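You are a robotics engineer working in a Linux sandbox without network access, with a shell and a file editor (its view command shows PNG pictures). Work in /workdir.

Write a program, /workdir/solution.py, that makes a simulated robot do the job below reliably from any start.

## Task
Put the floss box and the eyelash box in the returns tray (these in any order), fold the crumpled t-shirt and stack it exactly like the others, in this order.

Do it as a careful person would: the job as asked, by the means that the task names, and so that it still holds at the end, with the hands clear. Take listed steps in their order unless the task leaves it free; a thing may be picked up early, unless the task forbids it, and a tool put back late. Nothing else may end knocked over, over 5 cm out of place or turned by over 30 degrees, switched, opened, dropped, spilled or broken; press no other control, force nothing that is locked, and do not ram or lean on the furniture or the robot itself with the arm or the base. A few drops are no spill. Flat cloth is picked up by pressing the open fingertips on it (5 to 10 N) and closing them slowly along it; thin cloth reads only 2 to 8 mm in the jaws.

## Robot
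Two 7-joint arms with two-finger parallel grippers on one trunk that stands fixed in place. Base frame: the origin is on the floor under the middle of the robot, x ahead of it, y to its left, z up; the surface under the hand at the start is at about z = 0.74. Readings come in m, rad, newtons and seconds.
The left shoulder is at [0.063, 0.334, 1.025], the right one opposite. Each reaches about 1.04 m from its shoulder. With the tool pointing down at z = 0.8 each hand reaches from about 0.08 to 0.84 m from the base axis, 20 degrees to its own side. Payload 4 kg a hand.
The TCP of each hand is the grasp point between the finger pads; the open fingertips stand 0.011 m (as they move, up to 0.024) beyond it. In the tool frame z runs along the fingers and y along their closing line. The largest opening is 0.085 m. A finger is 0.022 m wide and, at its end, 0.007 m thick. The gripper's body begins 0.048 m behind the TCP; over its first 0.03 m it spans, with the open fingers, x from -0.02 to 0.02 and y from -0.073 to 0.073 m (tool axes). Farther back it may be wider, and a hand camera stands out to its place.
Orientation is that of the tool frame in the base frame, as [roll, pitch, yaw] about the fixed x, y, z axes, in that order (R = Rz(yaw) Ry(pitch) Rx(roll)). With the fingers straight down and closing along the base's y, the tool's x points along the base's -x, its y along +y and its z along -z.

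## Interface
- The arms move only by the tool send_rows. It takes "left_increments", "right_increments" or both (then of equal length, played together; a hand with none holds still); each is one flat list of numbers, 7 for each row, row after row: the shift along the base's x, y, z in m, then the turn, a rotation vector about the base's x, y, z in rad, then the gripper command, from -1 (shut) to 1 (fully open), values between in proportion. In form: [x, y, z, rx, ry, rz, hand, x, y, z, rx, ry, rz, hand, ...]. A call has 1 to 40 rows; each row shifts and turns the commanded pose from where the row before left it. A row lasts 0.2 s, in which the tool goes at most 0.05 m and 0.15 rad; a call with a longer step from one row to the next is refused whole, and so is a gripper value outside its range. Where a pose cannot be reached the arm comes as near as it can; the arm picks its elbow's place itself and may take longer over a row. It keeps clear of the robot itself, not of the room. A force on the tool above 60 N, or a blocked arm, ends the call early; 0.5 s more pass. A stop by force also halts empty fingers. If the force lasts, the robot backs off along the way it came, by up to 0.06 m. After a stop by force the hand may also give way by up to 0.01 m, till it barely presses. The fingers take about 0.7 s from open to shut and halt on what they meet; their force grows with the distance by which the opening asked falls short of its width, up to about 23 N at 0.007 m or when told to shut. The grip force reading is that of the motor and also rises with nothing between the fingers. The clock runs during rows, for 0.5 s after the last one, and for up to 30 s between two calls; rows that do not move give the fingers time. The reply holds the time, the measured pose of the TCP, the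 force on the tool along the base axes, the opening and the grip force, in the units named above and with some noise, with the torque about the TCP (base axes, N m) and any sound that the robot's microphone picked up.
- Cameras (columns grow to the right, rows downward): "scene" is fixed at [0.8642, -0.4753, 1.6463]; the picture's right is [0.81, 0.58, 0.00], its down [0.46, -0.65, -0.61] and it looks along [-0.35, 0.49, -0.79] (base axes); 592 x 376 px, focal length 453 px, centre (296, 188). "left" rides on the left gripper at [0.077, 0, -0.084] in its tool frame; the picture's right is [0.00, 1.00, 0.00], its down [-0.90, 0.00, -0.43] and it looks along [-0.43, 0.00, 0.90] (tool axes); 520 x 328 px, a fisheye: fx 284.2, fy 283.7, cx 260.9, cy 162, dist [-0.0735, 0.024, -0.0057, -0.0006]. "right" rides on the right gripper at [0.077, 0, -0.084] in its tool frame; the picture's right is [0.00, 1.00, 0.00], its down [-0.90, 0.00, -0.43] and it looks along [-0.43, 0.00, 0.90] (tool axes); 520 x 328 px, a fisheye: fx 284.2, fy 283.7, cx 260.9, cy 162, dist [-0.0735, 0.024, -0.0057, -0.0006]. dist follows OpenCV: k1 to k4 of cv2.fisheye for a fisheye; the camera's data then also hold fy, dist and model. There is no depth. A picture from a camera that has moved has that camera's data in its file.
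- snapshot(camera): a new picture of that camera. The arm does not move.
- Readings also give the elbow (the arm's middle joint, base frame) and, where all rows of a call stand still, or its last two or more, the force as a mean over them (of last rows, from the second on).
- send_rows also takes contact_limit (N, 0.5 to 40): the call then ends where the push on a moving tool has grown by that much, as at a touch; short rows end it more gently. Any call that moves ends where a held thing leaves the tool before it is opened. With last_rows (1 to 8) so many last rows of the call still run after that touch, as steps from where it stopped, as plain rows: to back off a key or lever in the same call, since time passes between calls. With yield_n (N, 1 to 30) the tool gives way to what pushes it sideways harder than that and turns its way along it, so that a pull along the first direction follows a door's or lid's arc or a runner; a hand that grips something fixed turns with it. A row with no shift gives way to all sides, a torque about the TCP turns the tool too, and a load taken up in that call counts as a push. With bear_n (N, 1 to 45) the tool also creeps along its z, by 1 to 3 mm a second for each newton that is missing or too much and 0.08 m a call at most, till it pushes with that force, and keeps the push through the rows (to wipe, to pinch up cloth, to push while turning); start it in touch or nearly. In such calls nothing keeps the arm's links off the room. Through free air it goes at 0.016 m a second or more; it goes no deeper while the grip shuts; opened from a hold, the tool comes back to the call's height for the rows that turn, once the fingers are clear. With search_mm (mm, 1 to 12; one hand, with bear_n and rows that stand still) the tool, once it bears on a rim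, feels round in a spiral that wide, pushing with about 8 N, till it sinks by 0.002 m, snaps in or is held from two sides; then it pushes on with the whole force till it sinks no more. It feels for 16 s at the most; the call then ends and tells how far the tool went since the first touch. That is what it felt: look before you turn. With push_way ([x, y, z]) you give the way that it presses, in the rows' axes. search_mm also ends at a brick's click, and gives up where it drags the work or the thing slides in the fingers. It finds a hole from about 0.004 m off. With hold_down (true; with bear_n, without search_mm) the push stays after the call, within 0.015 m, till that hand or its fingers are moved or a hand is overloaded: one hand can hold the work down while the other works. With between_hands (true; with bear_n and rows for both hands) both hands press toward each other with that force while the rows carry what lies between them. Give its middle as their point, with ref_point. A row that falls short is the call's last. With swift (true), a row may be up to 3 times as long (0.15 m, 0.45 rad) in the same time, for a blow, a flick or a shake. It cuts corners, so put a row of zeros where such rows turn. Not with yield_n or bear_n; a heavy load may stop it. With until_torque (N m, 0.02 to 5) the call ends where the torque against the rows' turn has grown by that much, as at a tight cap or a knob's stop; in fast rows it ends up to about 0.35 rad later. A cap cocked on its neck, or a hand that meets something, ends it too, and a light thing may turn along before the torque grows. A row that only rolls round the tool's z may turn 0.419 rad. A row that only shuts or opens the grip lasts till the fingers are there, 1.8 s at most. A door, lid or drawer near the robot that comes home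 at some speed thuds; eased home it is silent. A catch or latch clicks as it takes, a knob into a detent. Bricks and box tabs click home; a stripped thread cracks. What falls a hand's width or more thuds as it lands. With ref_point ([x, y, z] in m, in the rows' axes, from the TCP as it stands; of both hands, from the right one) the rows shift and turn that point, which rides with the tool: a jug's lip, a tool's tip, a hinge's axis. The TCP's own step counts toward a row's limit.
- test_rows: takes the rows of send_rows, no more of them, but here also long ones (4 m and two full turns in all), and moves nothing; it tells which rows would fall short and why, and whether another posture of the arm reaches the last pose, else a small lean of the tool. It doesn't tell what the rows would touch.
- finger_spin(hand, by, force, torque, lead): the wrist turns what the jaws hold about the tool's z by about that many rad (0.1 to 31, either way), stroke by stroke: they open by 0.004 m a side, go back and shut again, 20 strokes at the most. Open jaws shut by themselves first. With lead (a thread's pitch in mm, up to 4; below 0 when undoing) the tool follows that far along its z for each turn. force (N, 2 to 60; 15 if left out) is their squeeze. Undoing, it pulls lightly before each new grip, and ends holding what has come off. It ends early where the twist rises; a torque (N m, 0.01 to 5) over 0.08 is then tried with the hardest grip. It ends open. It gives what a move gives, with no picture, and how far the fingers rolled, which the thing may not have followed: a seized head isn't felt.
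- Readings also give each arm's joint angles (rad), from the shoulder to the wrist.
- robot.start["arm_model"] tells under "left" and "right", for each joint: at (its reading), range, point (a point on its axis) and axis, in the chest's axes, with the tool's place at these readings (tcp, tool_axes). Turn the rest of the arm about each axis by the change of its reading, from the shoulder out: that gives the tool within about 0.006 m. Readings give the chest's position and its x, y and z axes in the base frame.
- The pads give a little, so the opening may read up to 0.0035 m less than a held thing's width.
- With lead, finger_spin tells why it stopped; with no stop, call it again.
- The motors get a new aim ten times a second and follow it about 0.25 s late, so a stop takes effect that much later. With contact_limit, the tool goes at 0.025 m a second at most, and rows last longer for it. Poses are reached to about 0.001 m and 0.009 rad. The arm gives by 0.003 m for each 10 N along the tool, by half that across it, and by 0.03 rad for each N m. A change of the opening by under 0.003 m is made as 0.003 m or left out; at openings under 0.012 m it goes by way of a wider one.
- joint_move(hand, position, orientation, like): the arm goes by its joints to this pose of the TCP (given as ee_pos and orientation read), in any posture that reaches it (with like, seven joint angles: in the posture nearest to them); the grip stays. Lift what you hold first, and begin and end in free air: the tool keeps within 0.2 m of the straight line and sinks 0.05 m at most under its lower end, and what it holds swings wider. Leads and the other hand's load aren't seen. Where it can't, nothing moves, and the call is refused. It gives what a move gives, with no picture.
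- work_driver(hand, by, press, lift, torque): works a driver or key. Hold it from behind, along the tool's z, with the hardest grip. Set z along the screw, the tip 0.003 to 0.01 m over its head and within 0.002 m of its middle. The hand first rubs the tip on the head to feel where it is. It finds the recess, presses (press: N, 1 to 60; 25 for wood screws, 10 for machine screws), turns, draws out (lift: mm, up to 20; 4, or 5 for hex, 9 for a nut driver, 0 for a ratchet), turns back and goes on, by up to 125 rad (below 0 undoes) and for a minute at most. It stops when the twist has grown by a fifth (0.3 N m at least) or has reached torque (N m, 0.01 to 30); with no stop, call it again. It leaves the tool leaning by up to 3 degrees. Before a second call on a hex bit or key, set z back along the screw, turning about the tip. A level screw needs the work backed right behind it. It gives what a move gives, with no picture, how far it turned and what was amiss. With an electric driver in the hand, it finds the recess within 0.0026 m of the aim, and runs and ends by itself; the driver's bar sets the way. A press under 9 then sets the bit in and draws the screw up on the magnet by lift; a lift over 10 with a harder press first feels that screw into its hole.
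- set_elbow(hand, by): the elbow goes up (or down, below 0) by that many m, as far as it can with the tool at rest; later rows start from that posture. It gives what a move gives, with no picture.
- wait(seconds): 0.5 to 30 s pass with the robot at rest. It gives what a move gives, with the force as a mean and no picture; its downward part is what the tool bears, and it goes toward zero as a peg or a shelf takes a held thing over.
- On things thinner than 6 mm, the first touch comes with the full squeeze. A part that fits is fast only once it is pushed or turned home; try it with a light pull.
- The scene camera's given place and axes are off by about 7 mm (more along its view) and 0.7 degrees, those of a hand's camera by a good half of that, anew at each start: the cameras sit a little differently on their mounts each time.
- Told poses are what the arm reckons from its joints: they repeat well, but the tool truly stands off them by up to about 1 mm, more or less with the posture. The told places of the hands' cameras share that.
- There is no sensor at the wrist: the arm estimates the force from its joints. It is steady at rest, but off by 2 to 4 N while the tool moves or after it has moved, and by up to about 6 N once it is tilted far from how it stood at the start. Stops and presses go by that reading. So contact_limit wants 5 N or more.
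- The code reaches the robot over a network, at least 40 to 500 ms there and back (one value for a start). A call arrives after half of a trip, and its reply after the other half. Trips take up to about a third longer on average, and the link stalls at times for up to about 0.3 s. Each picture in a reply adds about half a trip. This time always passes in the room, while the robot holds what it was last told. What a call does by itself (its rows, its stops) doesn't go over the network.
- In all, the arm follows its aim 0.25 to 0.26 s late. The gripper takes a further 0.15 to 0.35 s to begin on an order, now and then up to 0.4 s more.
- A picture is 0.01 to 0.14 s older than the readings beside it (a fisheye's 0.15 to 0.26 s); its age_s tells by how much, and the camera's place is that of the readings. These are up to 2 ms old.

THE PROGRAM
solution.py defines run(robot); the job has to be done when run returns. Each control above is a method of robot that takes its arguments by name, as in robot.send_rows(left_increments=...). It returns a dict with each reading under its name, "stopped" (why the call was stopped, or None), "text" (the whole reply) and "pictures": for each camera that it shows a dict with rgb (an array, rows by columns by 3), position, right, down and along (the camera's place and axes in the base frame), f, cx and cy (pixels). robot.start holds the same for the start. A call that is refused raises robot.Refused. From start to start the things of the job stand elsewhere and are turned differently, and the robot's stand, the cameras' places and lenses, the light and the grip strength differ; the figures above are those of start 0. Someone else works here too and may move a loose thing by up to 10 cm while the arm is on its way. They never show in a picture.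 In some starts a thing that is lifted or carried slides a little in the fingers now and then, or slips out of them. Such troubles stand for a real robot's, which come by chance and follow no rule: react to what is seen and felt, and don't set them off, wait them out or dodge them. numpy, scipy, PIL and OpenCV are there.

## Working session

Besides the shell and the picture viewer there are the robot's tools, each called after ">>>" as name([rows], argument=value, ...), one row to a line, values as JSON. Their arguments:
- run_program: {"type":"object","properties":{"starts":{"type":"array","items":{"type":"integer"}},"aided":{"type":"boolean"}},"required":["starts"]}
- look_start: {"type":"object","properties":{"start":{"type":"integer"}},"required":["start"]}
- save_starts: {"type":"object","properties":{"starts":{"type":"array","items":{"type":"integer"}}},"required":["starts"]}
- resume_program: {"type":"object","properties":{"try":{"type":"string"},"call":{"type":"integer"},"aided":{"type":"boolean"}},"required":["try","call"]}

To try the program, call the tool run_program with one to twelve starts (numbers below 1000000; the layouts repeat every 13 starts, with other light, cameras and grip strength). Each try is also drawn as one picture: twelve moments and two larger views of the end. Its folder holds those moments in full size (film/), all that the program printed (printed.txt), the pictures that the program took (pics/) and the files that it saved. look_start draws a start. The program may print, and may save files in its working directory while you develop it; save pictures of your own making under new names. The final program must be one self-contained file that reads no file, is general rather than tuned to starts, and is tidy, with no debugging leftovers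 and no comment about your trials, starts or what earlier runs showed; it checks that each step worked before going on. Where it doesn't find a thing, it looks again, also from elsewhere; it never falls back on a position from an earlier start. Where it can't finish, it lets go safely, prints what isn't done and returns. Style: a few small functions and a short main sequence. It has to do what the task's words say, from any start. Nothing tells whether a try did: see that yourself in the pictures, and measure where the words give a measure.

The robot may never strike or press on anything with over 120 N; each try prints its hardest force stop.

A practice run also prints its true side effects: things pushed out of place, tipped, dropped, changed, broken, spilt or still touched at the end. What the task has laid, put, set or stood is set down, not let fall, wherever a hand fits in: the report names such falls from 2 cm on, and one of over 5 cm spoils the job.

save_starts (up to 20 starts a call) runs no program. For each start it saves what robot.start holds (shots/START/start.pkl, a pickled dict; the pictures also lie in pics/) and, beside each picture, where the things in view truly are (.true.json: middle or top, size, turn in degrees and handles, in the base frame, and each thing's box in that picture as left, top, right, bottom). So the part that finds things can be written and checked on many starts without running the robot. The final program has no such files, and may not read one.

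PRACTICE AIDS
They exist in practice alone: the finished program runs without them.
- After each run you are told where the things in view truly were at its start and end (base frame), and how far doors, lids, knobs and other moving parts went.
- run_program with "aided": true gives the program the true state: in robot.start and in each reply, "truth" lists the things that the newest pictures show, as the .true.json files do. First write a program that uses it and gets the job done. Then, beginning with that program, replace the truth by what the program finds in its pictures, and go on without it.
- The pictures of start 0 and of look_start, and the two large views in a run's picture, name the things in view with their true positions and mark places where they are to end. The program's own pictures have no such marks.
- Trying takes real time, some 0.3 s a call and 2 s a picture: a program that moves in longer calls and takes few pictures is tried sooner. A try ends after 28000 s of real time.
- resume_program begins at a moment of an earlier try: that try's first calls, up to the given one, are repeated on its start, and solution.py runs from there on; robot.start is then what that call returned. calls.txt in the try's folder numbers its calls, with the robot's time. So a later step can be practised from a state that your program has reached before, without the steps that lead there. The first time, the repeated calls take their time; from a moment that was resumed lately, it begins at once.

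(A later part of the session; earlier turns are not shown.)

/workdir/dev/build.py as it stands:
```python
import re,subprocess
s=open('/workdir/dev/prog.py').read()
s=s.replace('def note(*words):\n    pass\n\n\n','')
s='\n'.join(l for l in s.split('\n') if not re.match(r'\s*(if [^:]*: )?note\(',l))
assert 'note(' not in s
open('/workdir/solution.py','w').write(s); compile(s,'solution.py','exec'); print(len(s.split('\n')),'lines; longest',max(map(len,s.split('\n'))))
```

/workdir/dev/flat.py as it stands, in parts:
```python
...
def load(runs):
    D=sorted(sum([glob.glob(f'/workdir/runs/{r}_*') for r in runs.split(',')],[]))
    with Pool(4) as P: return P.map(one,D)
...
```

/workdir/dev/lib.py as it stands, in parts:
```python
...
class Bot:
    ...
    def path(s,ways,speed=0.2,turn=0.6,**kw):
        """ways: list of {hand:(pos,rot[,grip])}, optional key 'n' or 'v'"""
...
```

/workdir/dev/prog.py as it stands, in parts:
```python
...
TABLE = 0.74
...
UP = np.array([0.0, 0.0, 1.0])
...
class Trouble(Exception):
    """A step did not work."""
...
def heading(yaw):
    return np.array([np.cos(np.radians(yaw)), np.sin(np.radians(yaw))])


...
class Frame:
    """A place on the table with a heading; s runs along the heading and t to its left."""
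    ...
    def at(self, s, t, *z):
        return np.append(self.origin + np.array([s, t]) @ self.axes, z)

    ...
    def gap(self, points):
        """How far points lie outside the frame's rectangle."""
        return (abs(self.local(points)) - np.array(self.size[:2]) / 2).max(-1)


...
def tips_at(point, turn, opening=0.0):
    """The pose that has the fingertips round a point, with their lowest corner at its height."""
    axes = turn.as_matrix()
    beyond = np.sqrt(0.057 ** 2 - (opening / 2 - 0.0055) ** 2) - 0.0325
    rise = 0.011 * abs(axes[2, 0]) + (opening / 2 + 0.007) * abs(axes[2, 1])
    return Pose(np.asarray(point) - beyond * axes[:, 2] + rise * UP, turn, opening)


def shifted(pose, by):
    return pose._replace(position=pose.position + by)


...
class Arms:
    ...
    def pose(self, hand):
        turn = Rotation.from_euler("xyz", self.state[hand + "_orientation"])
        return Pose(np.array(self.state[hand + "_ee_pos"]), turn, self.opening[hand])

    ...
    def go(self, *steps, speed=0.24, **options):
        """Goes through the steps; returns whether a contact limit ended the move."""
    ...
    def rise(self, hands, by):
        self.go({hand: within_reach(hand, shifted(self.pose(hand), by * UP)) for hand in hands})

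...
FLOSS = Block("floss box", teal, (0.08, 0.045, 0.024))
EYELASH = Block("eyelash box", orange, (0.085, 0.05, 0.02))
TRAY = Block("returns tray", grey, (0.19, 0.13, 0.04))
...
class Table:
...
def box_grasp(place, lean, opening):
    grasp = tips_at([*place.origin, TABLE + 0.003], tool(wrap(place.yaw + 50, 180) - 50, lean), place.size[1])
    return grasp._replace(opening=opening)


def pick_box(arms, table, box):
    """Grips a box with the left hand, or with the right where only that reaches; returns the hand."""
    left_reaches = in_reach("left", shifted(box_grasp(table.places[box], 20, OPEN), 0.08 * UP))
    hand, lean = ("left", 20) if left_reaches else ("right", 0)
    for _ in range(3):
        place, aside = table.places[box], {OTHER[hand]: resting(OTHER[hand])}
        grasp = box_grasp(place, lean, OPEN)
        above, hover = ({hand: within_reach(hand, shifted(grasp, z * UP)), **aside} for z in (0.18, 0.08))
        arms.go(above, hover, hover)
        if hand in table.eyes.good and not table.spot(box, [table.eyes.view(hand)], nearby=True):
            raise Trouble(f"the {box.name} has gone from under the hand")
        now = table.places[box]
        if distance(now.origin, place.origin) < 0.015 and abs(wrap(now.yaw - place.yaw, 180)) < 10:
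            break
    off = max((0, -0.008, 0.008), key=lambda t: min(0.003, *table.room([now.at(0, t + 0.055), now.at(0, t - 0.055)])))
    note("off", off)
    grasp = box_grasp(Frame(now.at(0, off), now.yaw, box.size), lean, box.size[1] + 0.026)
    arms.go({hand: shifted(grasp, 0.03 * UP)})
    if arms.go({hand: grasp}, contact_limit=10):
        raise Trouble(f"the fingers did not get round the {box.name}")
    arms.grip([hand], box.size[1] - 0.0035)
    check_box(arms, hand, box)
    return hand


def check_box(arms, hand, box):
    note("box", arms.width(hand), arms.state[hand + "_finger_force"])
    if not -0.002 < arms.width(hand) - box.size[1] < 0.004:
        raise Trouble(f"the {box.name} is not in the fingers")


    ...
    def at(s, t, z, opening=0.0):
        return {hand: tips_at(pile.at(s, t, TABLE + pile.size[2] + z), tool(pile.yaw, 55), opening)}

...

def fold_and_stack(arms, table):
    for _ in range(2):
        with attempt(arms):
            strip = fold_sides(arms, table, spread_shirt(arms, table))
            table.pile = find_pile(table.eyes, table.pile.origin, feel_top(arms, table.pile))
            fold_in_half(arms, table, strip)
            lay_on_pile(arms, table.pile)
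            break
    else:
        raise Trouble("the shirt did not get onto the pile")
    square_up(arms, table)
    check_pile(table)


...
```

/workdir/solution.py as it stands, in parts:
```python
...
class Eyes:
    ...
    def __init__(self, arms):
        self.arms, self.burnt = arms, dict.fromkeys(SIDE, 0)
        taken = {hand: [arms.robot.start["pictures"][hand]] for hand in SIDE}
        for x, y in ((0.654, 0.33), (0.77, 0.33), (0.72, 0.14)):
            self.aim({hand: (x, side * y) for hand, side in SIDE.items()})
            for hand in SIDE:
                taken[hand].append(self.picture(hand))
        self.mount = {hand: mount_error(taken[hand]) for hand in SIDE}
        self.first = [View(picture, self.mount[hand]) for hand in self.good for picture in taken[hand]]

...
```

```bash
cd /workdir; cp dev/prog.py dev/prog_059.py; python3 - <<'E'
s=open('dev/prog.py').read()
old=s[s.index('def pick_box('):s.index('def check_box(')]
print(old)
a='''    grasp = box_grasp(Frame(now.at(0, off), now.yaw, box.size), lean, box.size[1] + 0.026)
'''
assert s.count(a)==1
s=s.replace(a,'''    if table.places[TRAY].gap([now.at(0, off + 0.055), now.at(0, off - 0.055)]).min() < -0.006:
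        draw_from_tray(arms, table, hand, box, grasp.turn)
        raise Trouble(f"the {box.name} lay too close to the tray for a finger")
'''+a)
s=s.replace('def pick_box(','''def draw_from_tray(arms, table, hand, box, turn):
    """Slides a box away from the tray's wall with the shut fingertips on its top."""
    tray, spot = table.places[TRAY], table.places[box].origin
    goal = max((spot + 0.03 * heading(tray.yaw + angle) for angle in range(0, 360, 90)), key=tray.gap)
    goal[0] = max(goal[0], min(spot[0], table.edge + 0.03))
    top = tips_at([*spot, TABLE + box.size[2]], turn, 0.012)
    arms.go({hand: shifted(top, 0.05 * UP)}, {hand: shifted(top, 0.05 * UP)}, {hand: shifted(top, 0.015 * UP)})
    if arms.go({hand: shifted(top, -0.01 * UP)}, contact_limit=5):
        arms.go({hand: shifted(arms.pose(hand), [*(goal - spot), 0])}, speed=0.03, bear_n=6)
    arms.rise([hand], 0.1)


def pick_box(''')
open('dev/prog.py','w').write(s)
E
python3 dev/build.py; cp solution.py dev/sol_060.py; diff dev/sol_059.py dev/sol_060.py
python3 - <<'E'
import sys,glob,json,numpy as np
sys.path.insert(0,'/workdir/dev'); from prog import *
fs=sorted(glob.glob('/workdir/shots/*/pics/*scene.true.json'))
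seen={}
for f in fs:
    k=int(f.split('/')[3]); 
    if k%13 in seen: continue
    seen[k%13]=json.load(open(f))
print(len(seen)); print(str(seen.get(7))[:900])
E
```

```text
def pick_box(arms, table, box):
    """Grips a box with the left hand, or with the right where only that reaches; returns the hand."""
    left_reaches = in_reach("left", shifted(box_grasp(table.places[box], 20, OPEN), 0.08 * UP))
    hand, lean = ("left", 20) if left_reaches else ("right", 0)
    for _ in range(3):
        place, aside = table.places[box], {OTHER[hand]: resting(OTHER[hand])}
        grasp = box_grasp(place, lean, OPEN)
        above, hover = ({hand: within_reach(hand, shifted(grasp, z * UP)), **aside} for z in (0.18, 0.08))
        arms.go(above, hover, hover)
        if hand in table.eyes.good and not table.spot(box, [table.eyes.view(hand)], nearby=True):
            raise Trouble(f"the {box.name} has gone from under the hand")
        now = table.places[box]
        if distance(now.origin, place.origin) < 0.015 and abs(wrap(now.yaw - place.yaw, 180)) < 10:
            break
    off = max((0, -0.008, 0.008), key=lambda t: min(0.003, *table.room([now.at(0, t + 0.055), now.at(0, t - 0.055)])))
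    note("off", off)
    grasp = box_grasp(Frame(now.at(0, off), now.yaw, box.size), lean, box.size[1] + 0.026)
    arms.go({hand: shifted(grasp, 0.03 * UP)})
    if arms.go({hand: grasp}, contact_limit=10):
        raise Trouble(f"the fingers did not get round the {box.name}")
    arms.grip([hand], box.size[1] - 0.0035)
    check_box(arms, hand, box)
    return hand



991 lines; longest 119
548a549,560
> def draw_from_tray(arms, table, hand, box, turn):
>     """Slides a box away from the tray's wall with the shut fingertips on its top."""
>     tray, spot = table.places[TRAY], table.places[box].origin
>     goal = max((spot + 0.03 * heading(tray.yaw + angle) for angle in range(0, 360, 90)), key=tray.gap)
>     goal[0] = max(goal[0], min(spot[0], table.edge + 0.03))
>     top = tips_at([*spot, TABLE + box.size[2]], turn, 0.012)
>     arms.go({hand: shifted(top, 0.05 * UP)}, {hand: shifted(top, 0.05 * UP)}, {hand: shifted(top, 0.015 * UP)})
>     if arms.go({hand: shifted(top, -0.01 * UP)}, contact_limit=5):
>         arms.go({hand: shifted(arms.pose(hand), [*(goal - spot), 0])}, speed=0.03, bear_n=6)
>     arms.rise([hand], 0.1)
> 
> 
563a576,578
>     if table.places[TRAY].gap([now.at(0, off + 0.055), now.at(0, off - 0.055)]).min() < -0.006:
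>         draw_from_tray(arms, table, hand, box, grasp.turn)
>         raise Trouble(f"the {box.name} lay too close to the tray for a finger")
13
{'time_s': 0.0, 'things': [{'name': 'floss box', 'centre': [0.569, 0.292, 0.752], 'size': [0.045, 0.024, 0.08], 'yaw': -9.0, 'tilt': 90, 'foot_top_z': [0.74, 0.764], 'box': [283, 257, 305, 294]}, {'name': 'returns', 'top': [0.726, 0.322, 0.744], 'size': [0.124, 0.184], 'yaw': -91.0}, {'name': 'eyelash box', 'centre': [0.625, -0.354, 0.75], 'size': [0.05, 0.02, 0.085], 'yaw': -159.0, 'tilt': 90, 'foot_top_z': [0.74, 0.76], 'box': [225, 112, 249, 133]}, {'name': 'pink t-shirt', 'centre': [0.698, 0.085, 0.752], 'corners': [[0.621, 0.207, 0.747], [0.592, -0.076, 0.766], [0.639, -0.158, 0.742], [0.891, 0.17, 0.751]], 'top_z': 0.788, 'own_corners': [[0.841, 0.155, 0.763], [0.645, 0.086, 0.771], [0.652, -0.155, 0.741], [0.574, 0.167, 0.753]], 'lies_open': 0.42, 'neck': [0.754, 0.077, 0.742], 'box': [154, 160, 282, 269]}, {'name': 'folded pink t-shirt', 'centre': [0.821, -0.31, 0.792], 'size': [
```

```bash
cd /workdir; sed -i 's/with the shut fingertips on its top/with the fingertips pressed on its top/' dev/prog.py; python3 dev/build.py; cp solution.py dev/sol_060.py
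python3 - <<'E'
import sys,glob,json,numpy as np
sys.path.insert(0,'/workdir/dev'); from prog import *
seen={}
for f in sorted(glob.glob('/workdir/shots/*/pics/*scene.true.json')):
    k=int(f.split('/')[3]); seen.setdefault(k%13,json.load(open(f)))
for k,v in sorted(seen.items()):
    T={t['name']:t for t in v['things']}; t=T['returns']; tray=Frame(t['top'],t['yaw']+90,TRAY.size); o=[]
    for b in (FLOSS,EYELASH):
        if b.name not in T: continue
        n=Frame(T[b.name]['centre'],T[b.name]['yaw']+90,b.size)
        o.append(round(1000*max(tray.gap([n.at(0,f+.055),n.at(0,f-.055)]).min() for f in (0,-.008,.008))))
    print(k,o)
E
sed 's/^        fold_and_stack(arms, table)$/        print("practice of the box step only; the shirt is left")/' dev/sol_060.py > solution.py; diff solution.py dev/sol_060.py
```

```text
991 lines; longest 119
0 [35, 555]
1 [59, 426]
2 [23, 413]
3 [42, 571]
4 [44, 392]
5 [25, 326]
6 [58, 590]
7 [15, 595]
8 [119, 659]
9 [59, 590]
10 [4, 574]
11 [122, 611]
12 [98, 719]
987c987
<         print("practice of the box step only; the shirt is left")
---
>         fold_and_stack(arms, table)
```

>>> run_program(starts=[891,886,888,904,917,895])

```text
start 891: the program ran to its end; ended at 111 s after 71 calls; force stops 0; side effects: none; picture: runs/060_start891/film.png
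truly, at the start (base frame, m): floss box middle [0.569, 0.292, 0.752], turned -9.0 degrees; returns top [0.726, 0.322, 0.744], turned -91.0 degrees; eyelash box middle [0.625, -0.354, 0.75], turned -159.0 degrees; pink t-shirt middle [0.698, 0.085, 0.752], its own corners (two of the hem, then the upper outer ends) [[0.841, 0.155, 0.763], [0.645, 0.086, 0.771], [0.652, -0.155, 0.741], [0.574, 0.167, 0.753]], the middle of its top edge [0.754, 0.077, 0.742], 42% lying open; returns tray middle [0.726, 0.322, 0.76], turned -91.0 degrees
truly, at the end (base frame, m): floss box middle [0.776, 0.325, 0.756], turned 89.0 degrees; returns top [0.726, 0.322, 0.744], turned -91.0 degrees; eyelash box middle [0.684, 0.323, 0.754], turned -180.0 degrees; pink t-shirt middle [0.698, 0.085, 0.752], its own corners (two of the hem, then the upper outer ends) [[0.841, 0.155, 0.763], [0.645, 0.086, 0.771], [0.652, -0.155, 0.741], [0.574, 0.167, 0.753]], the middle of its top edge [0.754, 0.077, 0.742], 42% lying open; returns tray middle [0.726, 0.322, 0.76], turned -91.0 degrees
practice of the box step only; the shirt is left

start 886: the program ran to its end; ended at 109 s after 65 calls; force stops 0; side effects: none; picture: runs/060_start886/film.png
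truly, at the start (base frame, m): floss box middle [0.573, 0.348, 0.752], turned 25.0 degrees; returns top [0.758, 0.358, 0.744], turned -56.0 degrees; eyelash box middle [0.572, -0.317, 0.75], turned -167.0 degrees; pink t-shirt middle [0.672, 0.094, 0.752], its own corners (two of the hem, then the upper outer ends) [[0.812, 0.171, 0.763], [0.619, 0.092, 0.771], [0.637, -0.148, 0.741], [0.544, 0.169, 0.753]], the middle of its top edge [0.728, 0.088, 0.742], 42% lying open
truly, at the end (base frame, m): floss box middle [0.793, 0.381, 0.756], turned 124.0 degrees; returns top [0.758, 0.358, 0.744], turned -56.0 degrees; eyelash box middle [0.727, 0.339, 0.754], turned -146.0 degrees; pink t-shirt middle [0.672, 0.094, 0.752], its own corners (two of the hem, then the upper outer ends) [[0.812, 0.17, 0.763], [0.619, 0.092, 0.771], [0.637, -0.148, 0.741], [0.544, 0.169, 0.753]], the middle of its top edge [0.728, 0.088, 0.742], 42% lying open; returns tray middle [0.758, 0.358, 0.76], turned -56.0 degrees; folded pink t-shirt middle [0.849, -0.242, 0.792], turned -80.0 degrees; folded pink t-shirt middle [0.849, -0.237, 0.771], turned -79.0 degrees; folded pink t-shirt middle [0.857, -0.242, 0.75], turned -81.0 degrees
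practice of the box step only; the shirt is left

start 888: the program ran to its end; ended at 129 s after 78 calls; force stops 0; side effects: none; picture: runs/060_start888/film.png
truly, at the start (base frame, m): floss box middle [0.588, 0.247, 0.752], turned -18.0 degrees; returns top [0.753, 0.304, 0.744], turned -64.0 degrees; eyelash box middle [0.616, -0.31, 0.75], turned 159.0 degrees; pink t-shirt middle [0.743, 0.032, 0.752], its own corners (two of the hem, then the upper outer ends) [[0.894, 0.083, 0.762], [0.69, 0.04, 0.771], [0.666, -0.2, 0.741], [0.63, 0.129, 0.753]], the middle of its top edge [0.797, 0.017, 0.742], 42% lying open; returns tray middle [0.753, 0.304, 0.76], turned -64.0 degrees
truly, at the end (base frame, m): floss box middle [0.792, 0.324, 0.756], turned 116.0 degrees; returns top [0.753, 0.304, 0.744], turned -64.0 degrees; eyelash box middle [0.719, 0.287, 0.754], turned -155.0 degrees; pink t-shirt middle [0.743, 0.032, 0.752], its own corners (two of the hem, then the upper outer ends) [[0.894, 0.083, 0.762], [0.69, 0.04, 0.771], [0.666, -0.2, 0.741], [0.63, 0.129, 0.753]], the middle of its top edge [0.797, 0.017, 0.742], 42% lying open; returns tray middle [0.753, 0.304, 0.76], turned -64.0 degrees; folded pink t-shirt middle [0.856, -0.404, 0.792], turned -79.0 degrees; folded pink t-shirt middle [0.856, -0.399, 0.771], turned -78.0 degrees; folded pink t-shirt middle [0.864, -0.403, 0.75], turned -81.0 degrees
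Trying again: the eyelash box is not in the fingers
practice of the box step only; the shirt is left

start 904: the program ran to its end; ended at 113 s after 65 calls; force stops 0; side effects: none; picture: runs/060_start904/film.png
truly, at the start (base frame, m): floss box middle [0.569, 0.292, 0.752], turned -9.0 degrees; returns top [0.726, 0.322, 0.744], turned -91.0 degrees; eyelash box middle [0.625, -0.354, 0.75], turned -159.0 degrees; pink t-shirt middle [0.698, 0.085, 0.752], its own corners (two of the hem, then the upper outer ends) [[0.841, 0.155, 0.763], [0.645, 0.086, 0.771], [0.652, -0.155, 0.741], [0.574, 0.167, 0.753]], the middle of its top edge [0.754, 0.077, 0.742], 42% lying open; returns tray middle [0.726, 0.322, 0.76], turned -91.0 degrees; folded pink t-shirt middle [0.821, -0.31, 0.792], turned -88.0 degrees; folded pink t-shirt middle [0.822, -0.308, 0.771], turned -87.0 degrees; folded pink t-shirt middle [0.827, -0.315, 0.75], turned -90.0 degrees
truly, at the end (base frame, m): floss box middle [0.769, 0.321, 0.756], turned 89.0 degrees; returns top [0.726, 0.322, 0.744], turned -91.0 degrees; eyelash box middle [0.691, 0.326, 0.754], turned 179.0 degrees; pink t-shirt middle [0.698, 0.085, 0.752], its own corners (two of the hem, then the upper outer ends) [[0.841, 0.155, 0.763], [0.645, 0.086, 0.771], [0.652, -0.155, 0.741], [0.574, 0.167, 0.753]], the middle of its top edge [0.754, 0.077, 0.742], 42% lying open; returns tray middle [0.726, 0.322, 0.76], turned -91.0 degrees; folded pink t-shirt middle [0.821, -0.31, 0.792], turned -88.0 degrees; folded pink t-shirt middle [0.822, -0.308, 0.771], turned -87.0 degrees; folded pink t-shirt middle [0.827, -0.315, 0.75], turned -90.0 degrees
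practice of the box step only; the shirt is left

start 917: the program ran to its end; ended at 119 s after 67 calls; force stops 0; side effects: none; picture: runs/060_start917/film.png
truly, at the start (base frame, m): floss box middle [0.569, 0.292, 0.752], turned -9.0 degrees; returns top [0.726, 0.322, 0.744], turned -91.0 degrees; eyelash box middle [0.625, -0.354, 0.75], turned -159.0 degrees; pink t-shirt middle [0.698, 0.085, 0.752], its own corners (two of the hem, then the upper outer ends) [[0.841, 0.155, 0.763], [0.645, 0.086, 0.771], [0.652, -0.155, 0.741], [0.574, 0.167, 0.753]], the middle of its top edge [0.754, 0.077, 0.742], 42% lying open; returns tray middle [0.726, 0.322, 0.76], turned -91.0 degrees
truly, at the end (base frame, m): floss box middle [0.764, 0.321, 0.756], turned 90.0 degrees; returns top [0.726, 0.322, 0.744], turned -91.0 degrees; eyelash box middle [0.687, 0.325, 0.754], turned 180.0 degrees; pink t-shirt middle [0.698, 0.085, 0.752], its own corners (two of the hem, then the upper outer ends) [[0.841, 0.155, 0.763], [0.645, 0.086, 0.771], [0.652, -0.155, 0.741], [0.574, 0.167, 0.753]], the middle of its top edge [0.754, 0.077, 0.742], 42% lying open; returns tray middle [0.726, 0.322, 0.76], turned -91.0 degrees; folded pink t-shirt middle [0.821, -0.31, 0.792], turned -88.0 degrees; folded pink t-shirt middle [0.822, -0.308, 0.771], turned -87.0 degrees; folded pink t-shirt middle [0.827, -0.315, 0.75], turned -90.0 degrees
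practice of the box step only; the shirt is left

start 895: the program ran to its end; ended at 157 s after 79 calls; force stops 0; side effects: none; picture: runs/060_start895/film.png
truly, at the start (base frame, m): floss box middle [0.565, 0.236, 0.752], turned 15.0 degrees; returns top [0.745, 0.4, 0.744], turned -109.0 degrees; eyelash box middle [0.614, -0.287, 0.75], turned -179.0 degrees; pink t-shirt middle [0.701, 0.024, 0.752], its own corners (two of the hem, then the upper outer ends) [[0.836, 0.109, 0.762], [0.648, 0.019, 0.771], [0.68, -0.219, 0.741], [0.568, 0.092, 0.753]], the middle of its top edge [0.757, 0.022, 0.742], 42% lying open; returns tray middle [0.745, 0.4, 0.76], turned -109.0 degrees
truly, at the end (base frame, m): floss box middle [0.781, 0.389, 0.756], turned 71.0 degrees; returns top [0.745, 0.4, 0.744], turned -109.0 degrees; eyelash box middle [0.705, 0.412, 0.754], turned -19.0 degrees; pink t-shirt middle [0.701, 0.024, 0.752], its own corners (two of the hem, then the upper outer ends) [[0.835, 0.109, 0.763], [0.648, 0.019, 0.771], [0.68, -0.219, 0.741], [0.568, 0.092, 0.753]], the middle of its top edge [0.757, 0.022, 0.742], 42% lying open; returns tray middle [0.745, 0.4, 0.76], turned -109.0 degrees; folded pink t-shirt middle [0.807, -0.368, 0.792], turned -95.0 degrees; folded pink t-shirt middle [0.806, -0.371, 0.771], turned -93.0 degrees; folded pink t-shirt middle [0.811, -0.379, 0.75], turned -96.0 degrees
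Trying again: the eyelash box is not in the fingers
practice of the box step only; the shirt is left
```

```bash
cd /workdir; cp dev/sol_060.py solution.py
```

```text
(no output)
```

```bash
cd /workdir; sed -e 's/^        fold_and_stack(arms, table)$/        print("practice of the box step only; the shirt is left")/' -e 's/\[arms.robot.start\["pictures"\]\[hand\]\]/[self.picture(hand)]/' dev/sol_060.py > solution.py; diff solution.py dev/sol_060.py
```

```text
309c309
<         taken = {hand: [self.picture(hand)] for hand in SIDE}
---
>         taken = {hand: [arms.robot.start["pictures"][hand]] for hand in SIDE}
987c987
<         print("practice of the box step only; the shirt is left")
---
>         fold_and_stack(arms, table)
```

>>> resume_program(try="059_start891", call=67)

```text
start 891: the program ran to its end; ended at 175 s after 70 calls; force stops 0; side effects: none; picture: runs/061_start891/film.png
truly, at the start (base frame, m): floss box middle [0.569, 0.292, 0.752], turned -9.0 degrees; returns top [0.726, 0.322, 0.744], turned -91.0 degrees; eyelash box middle [0.625, -0.354, 0.75], turned -159.0 degrees; pink t-shirt middle [0.698, 0.085, 0.752], its own corners (two of the hem, then the upper outer ends) [[0.841, 0.155, 0.763], [0.645, 0.086, 0.771], [0.652, -0.155, 0.741], [0.574, 0.167, 0.753]], the middle of its top edge [0.754, 0.077, 0.742], 42% lying open; returns tray middle [0.726, 0.322, 0.76], turned -91.0 degrees
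truly, at the end (base frame, m): floss box middle [0.764, 0.324, 0.756], turned 90.0 degrees; returns top [0.726, 0.322, 0.744], turned -91.0 degrees; eyelash box middle [0.684, 0.322, 0.754], turned -180.0 degrees; pink t-shirt middle [0.698, 0.085, 0.752], its own corners (two of the hem, then the upper outer ends) [[0.841, 0.155, 0.763], [0.645, 0.086, 0.771], [0.652, -0.155, 0.741], [0.574, 0.167, 0.753]], the middle of its top edge [0.754, 0.077, 0.742], 42% lying open; returns tray middle [0.726, 0.322, 0.76], turned -91.0 degrees; folded pink t-shirt middle [0.821, -0.31, 0.792], turned -88.0 degrees; folded pink t-shirt middle [0.822, -0.308, 0.771], turned -87.0 degrees; folded pink t-shirt middle [0.827, -0.315, 0.75], turned -90.0 degrees
Trying again: the floss box lay too close to the tray for a finger
practice of the box step only; the shirt is left
```

```bash
cd /workdir; cp dev/sol_060.py solution.py; ls runs | tail -n 2
```

```text
060_start917
061_start891
```

View /workdir/runs/061_start891/film.png

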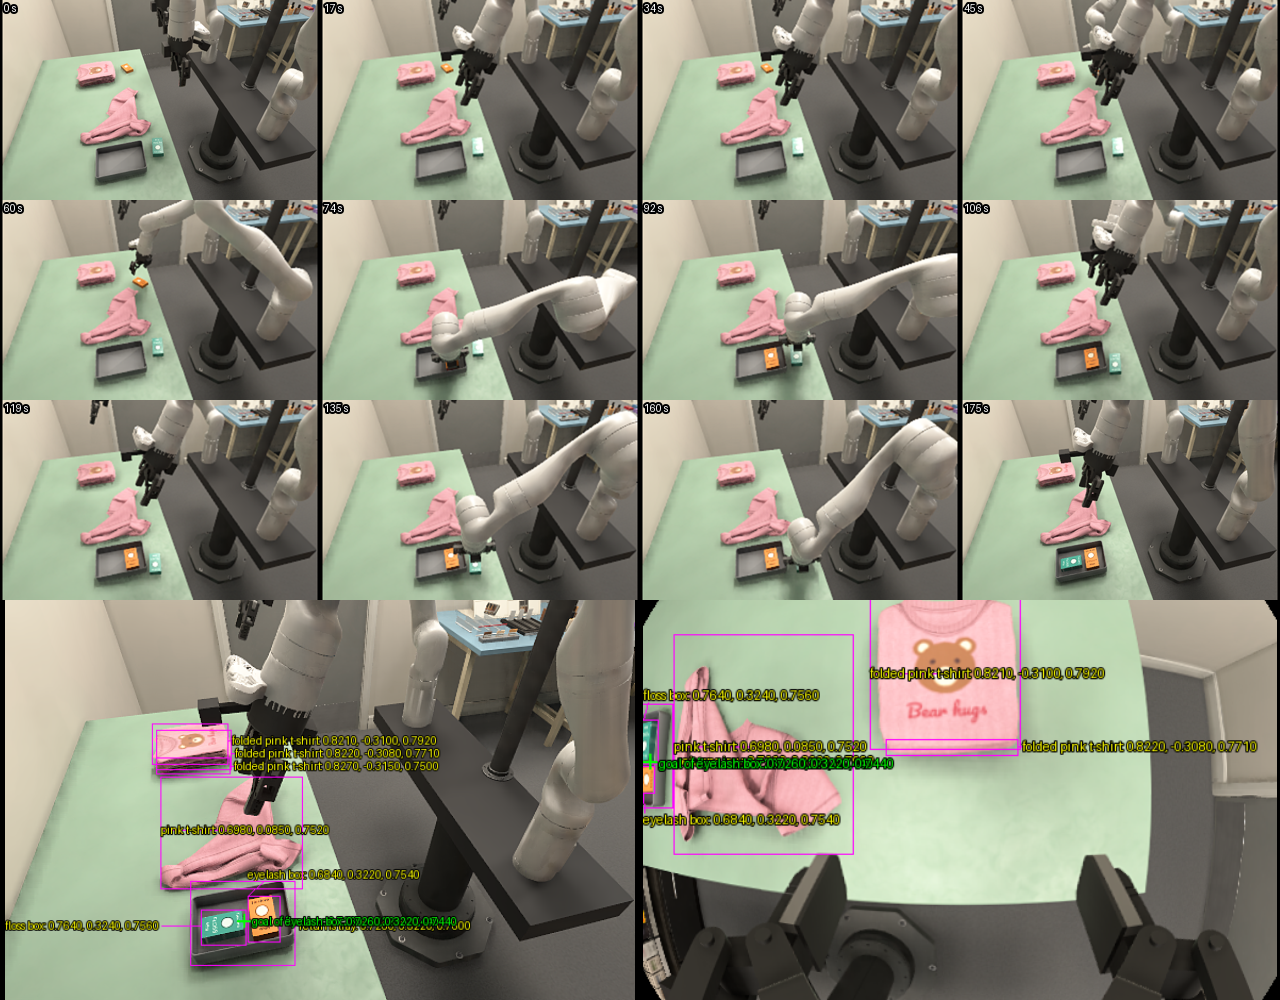

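```bash
cd /workdir; cmp solution.py dev/sol_060.py && echo restored; diff dev/sol_059.py solution.py; python3 -c "import solution; print(solution.run)"; grep -n "practice\|note(\|open(\|truth" solution.py; sed -n 975,991p solution.py
```

```text
restored
548a549,560
> def draw_from_tray(arms, table, hand, box, turn):
>     """Slides a box away from the tray's wall with the fingertips pressed on its top."""
>     tray, spot = table.places[TRAY], table.places[box].origin
>     goal = max((spot + 0.03 * heading(tray.yaw + angle) for angle in range(0, 360, 90)), key=tray.gap)
>     goal[0] = max(goal[0], min(spot[0], table.edge + 0.03))
>     top = tips_at([*spot, TABLE + box.size[2]], turn, 0.012)
>     arms.go({hand: shifted(top, 0.05 * UP)}, {hand: shifted(top, 0.05 * UP)}, {hand: shifted(top, 0.015 * UP)})
>     if arms.go({hand: shifted(top, -0.01 * UP)}, contact_limit=5):
>         arms.go({hand: shifted(arms.pose(hand), [*(goal - spot), 0])}, speed=0.03, bear_n=6)
>     arms.rise([hand], 0.1)
> 
> 
563a576,578
>     if table.places[TRAY].gap([now.at(0, off + 0.055), now.at(0, off - 0.055)]).min() < -0.006:
>         draw_from_tray(arms, table, hand, box, grasp.turn)
>         raise Trouble(f"the {box.name} lay too close to the tray for a finger")
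<function run at 0x7f82141b6de0>


def run(robot):
    arms = Arms(robot)
    to_do = ["eyelash box into the tray", "floss box into the tray", "t-shirt folded and stacked"]
    try:
        arms.unfold()
        table = Table(Eyes(arms))
        return_box(arms, table, EYELASH, -0.04, -90)
        to_do.pop(0)
        return_box(arms, table, FLOSS, 0.039, 0)
        to_do.pop(0)
        fold_and_stack(arms, table)
    except (Trouble, robot.Refused) as trouble:
        print(f"Not done: {', '.join(to_do)} ({trouble})")
        let_go(arms)
```

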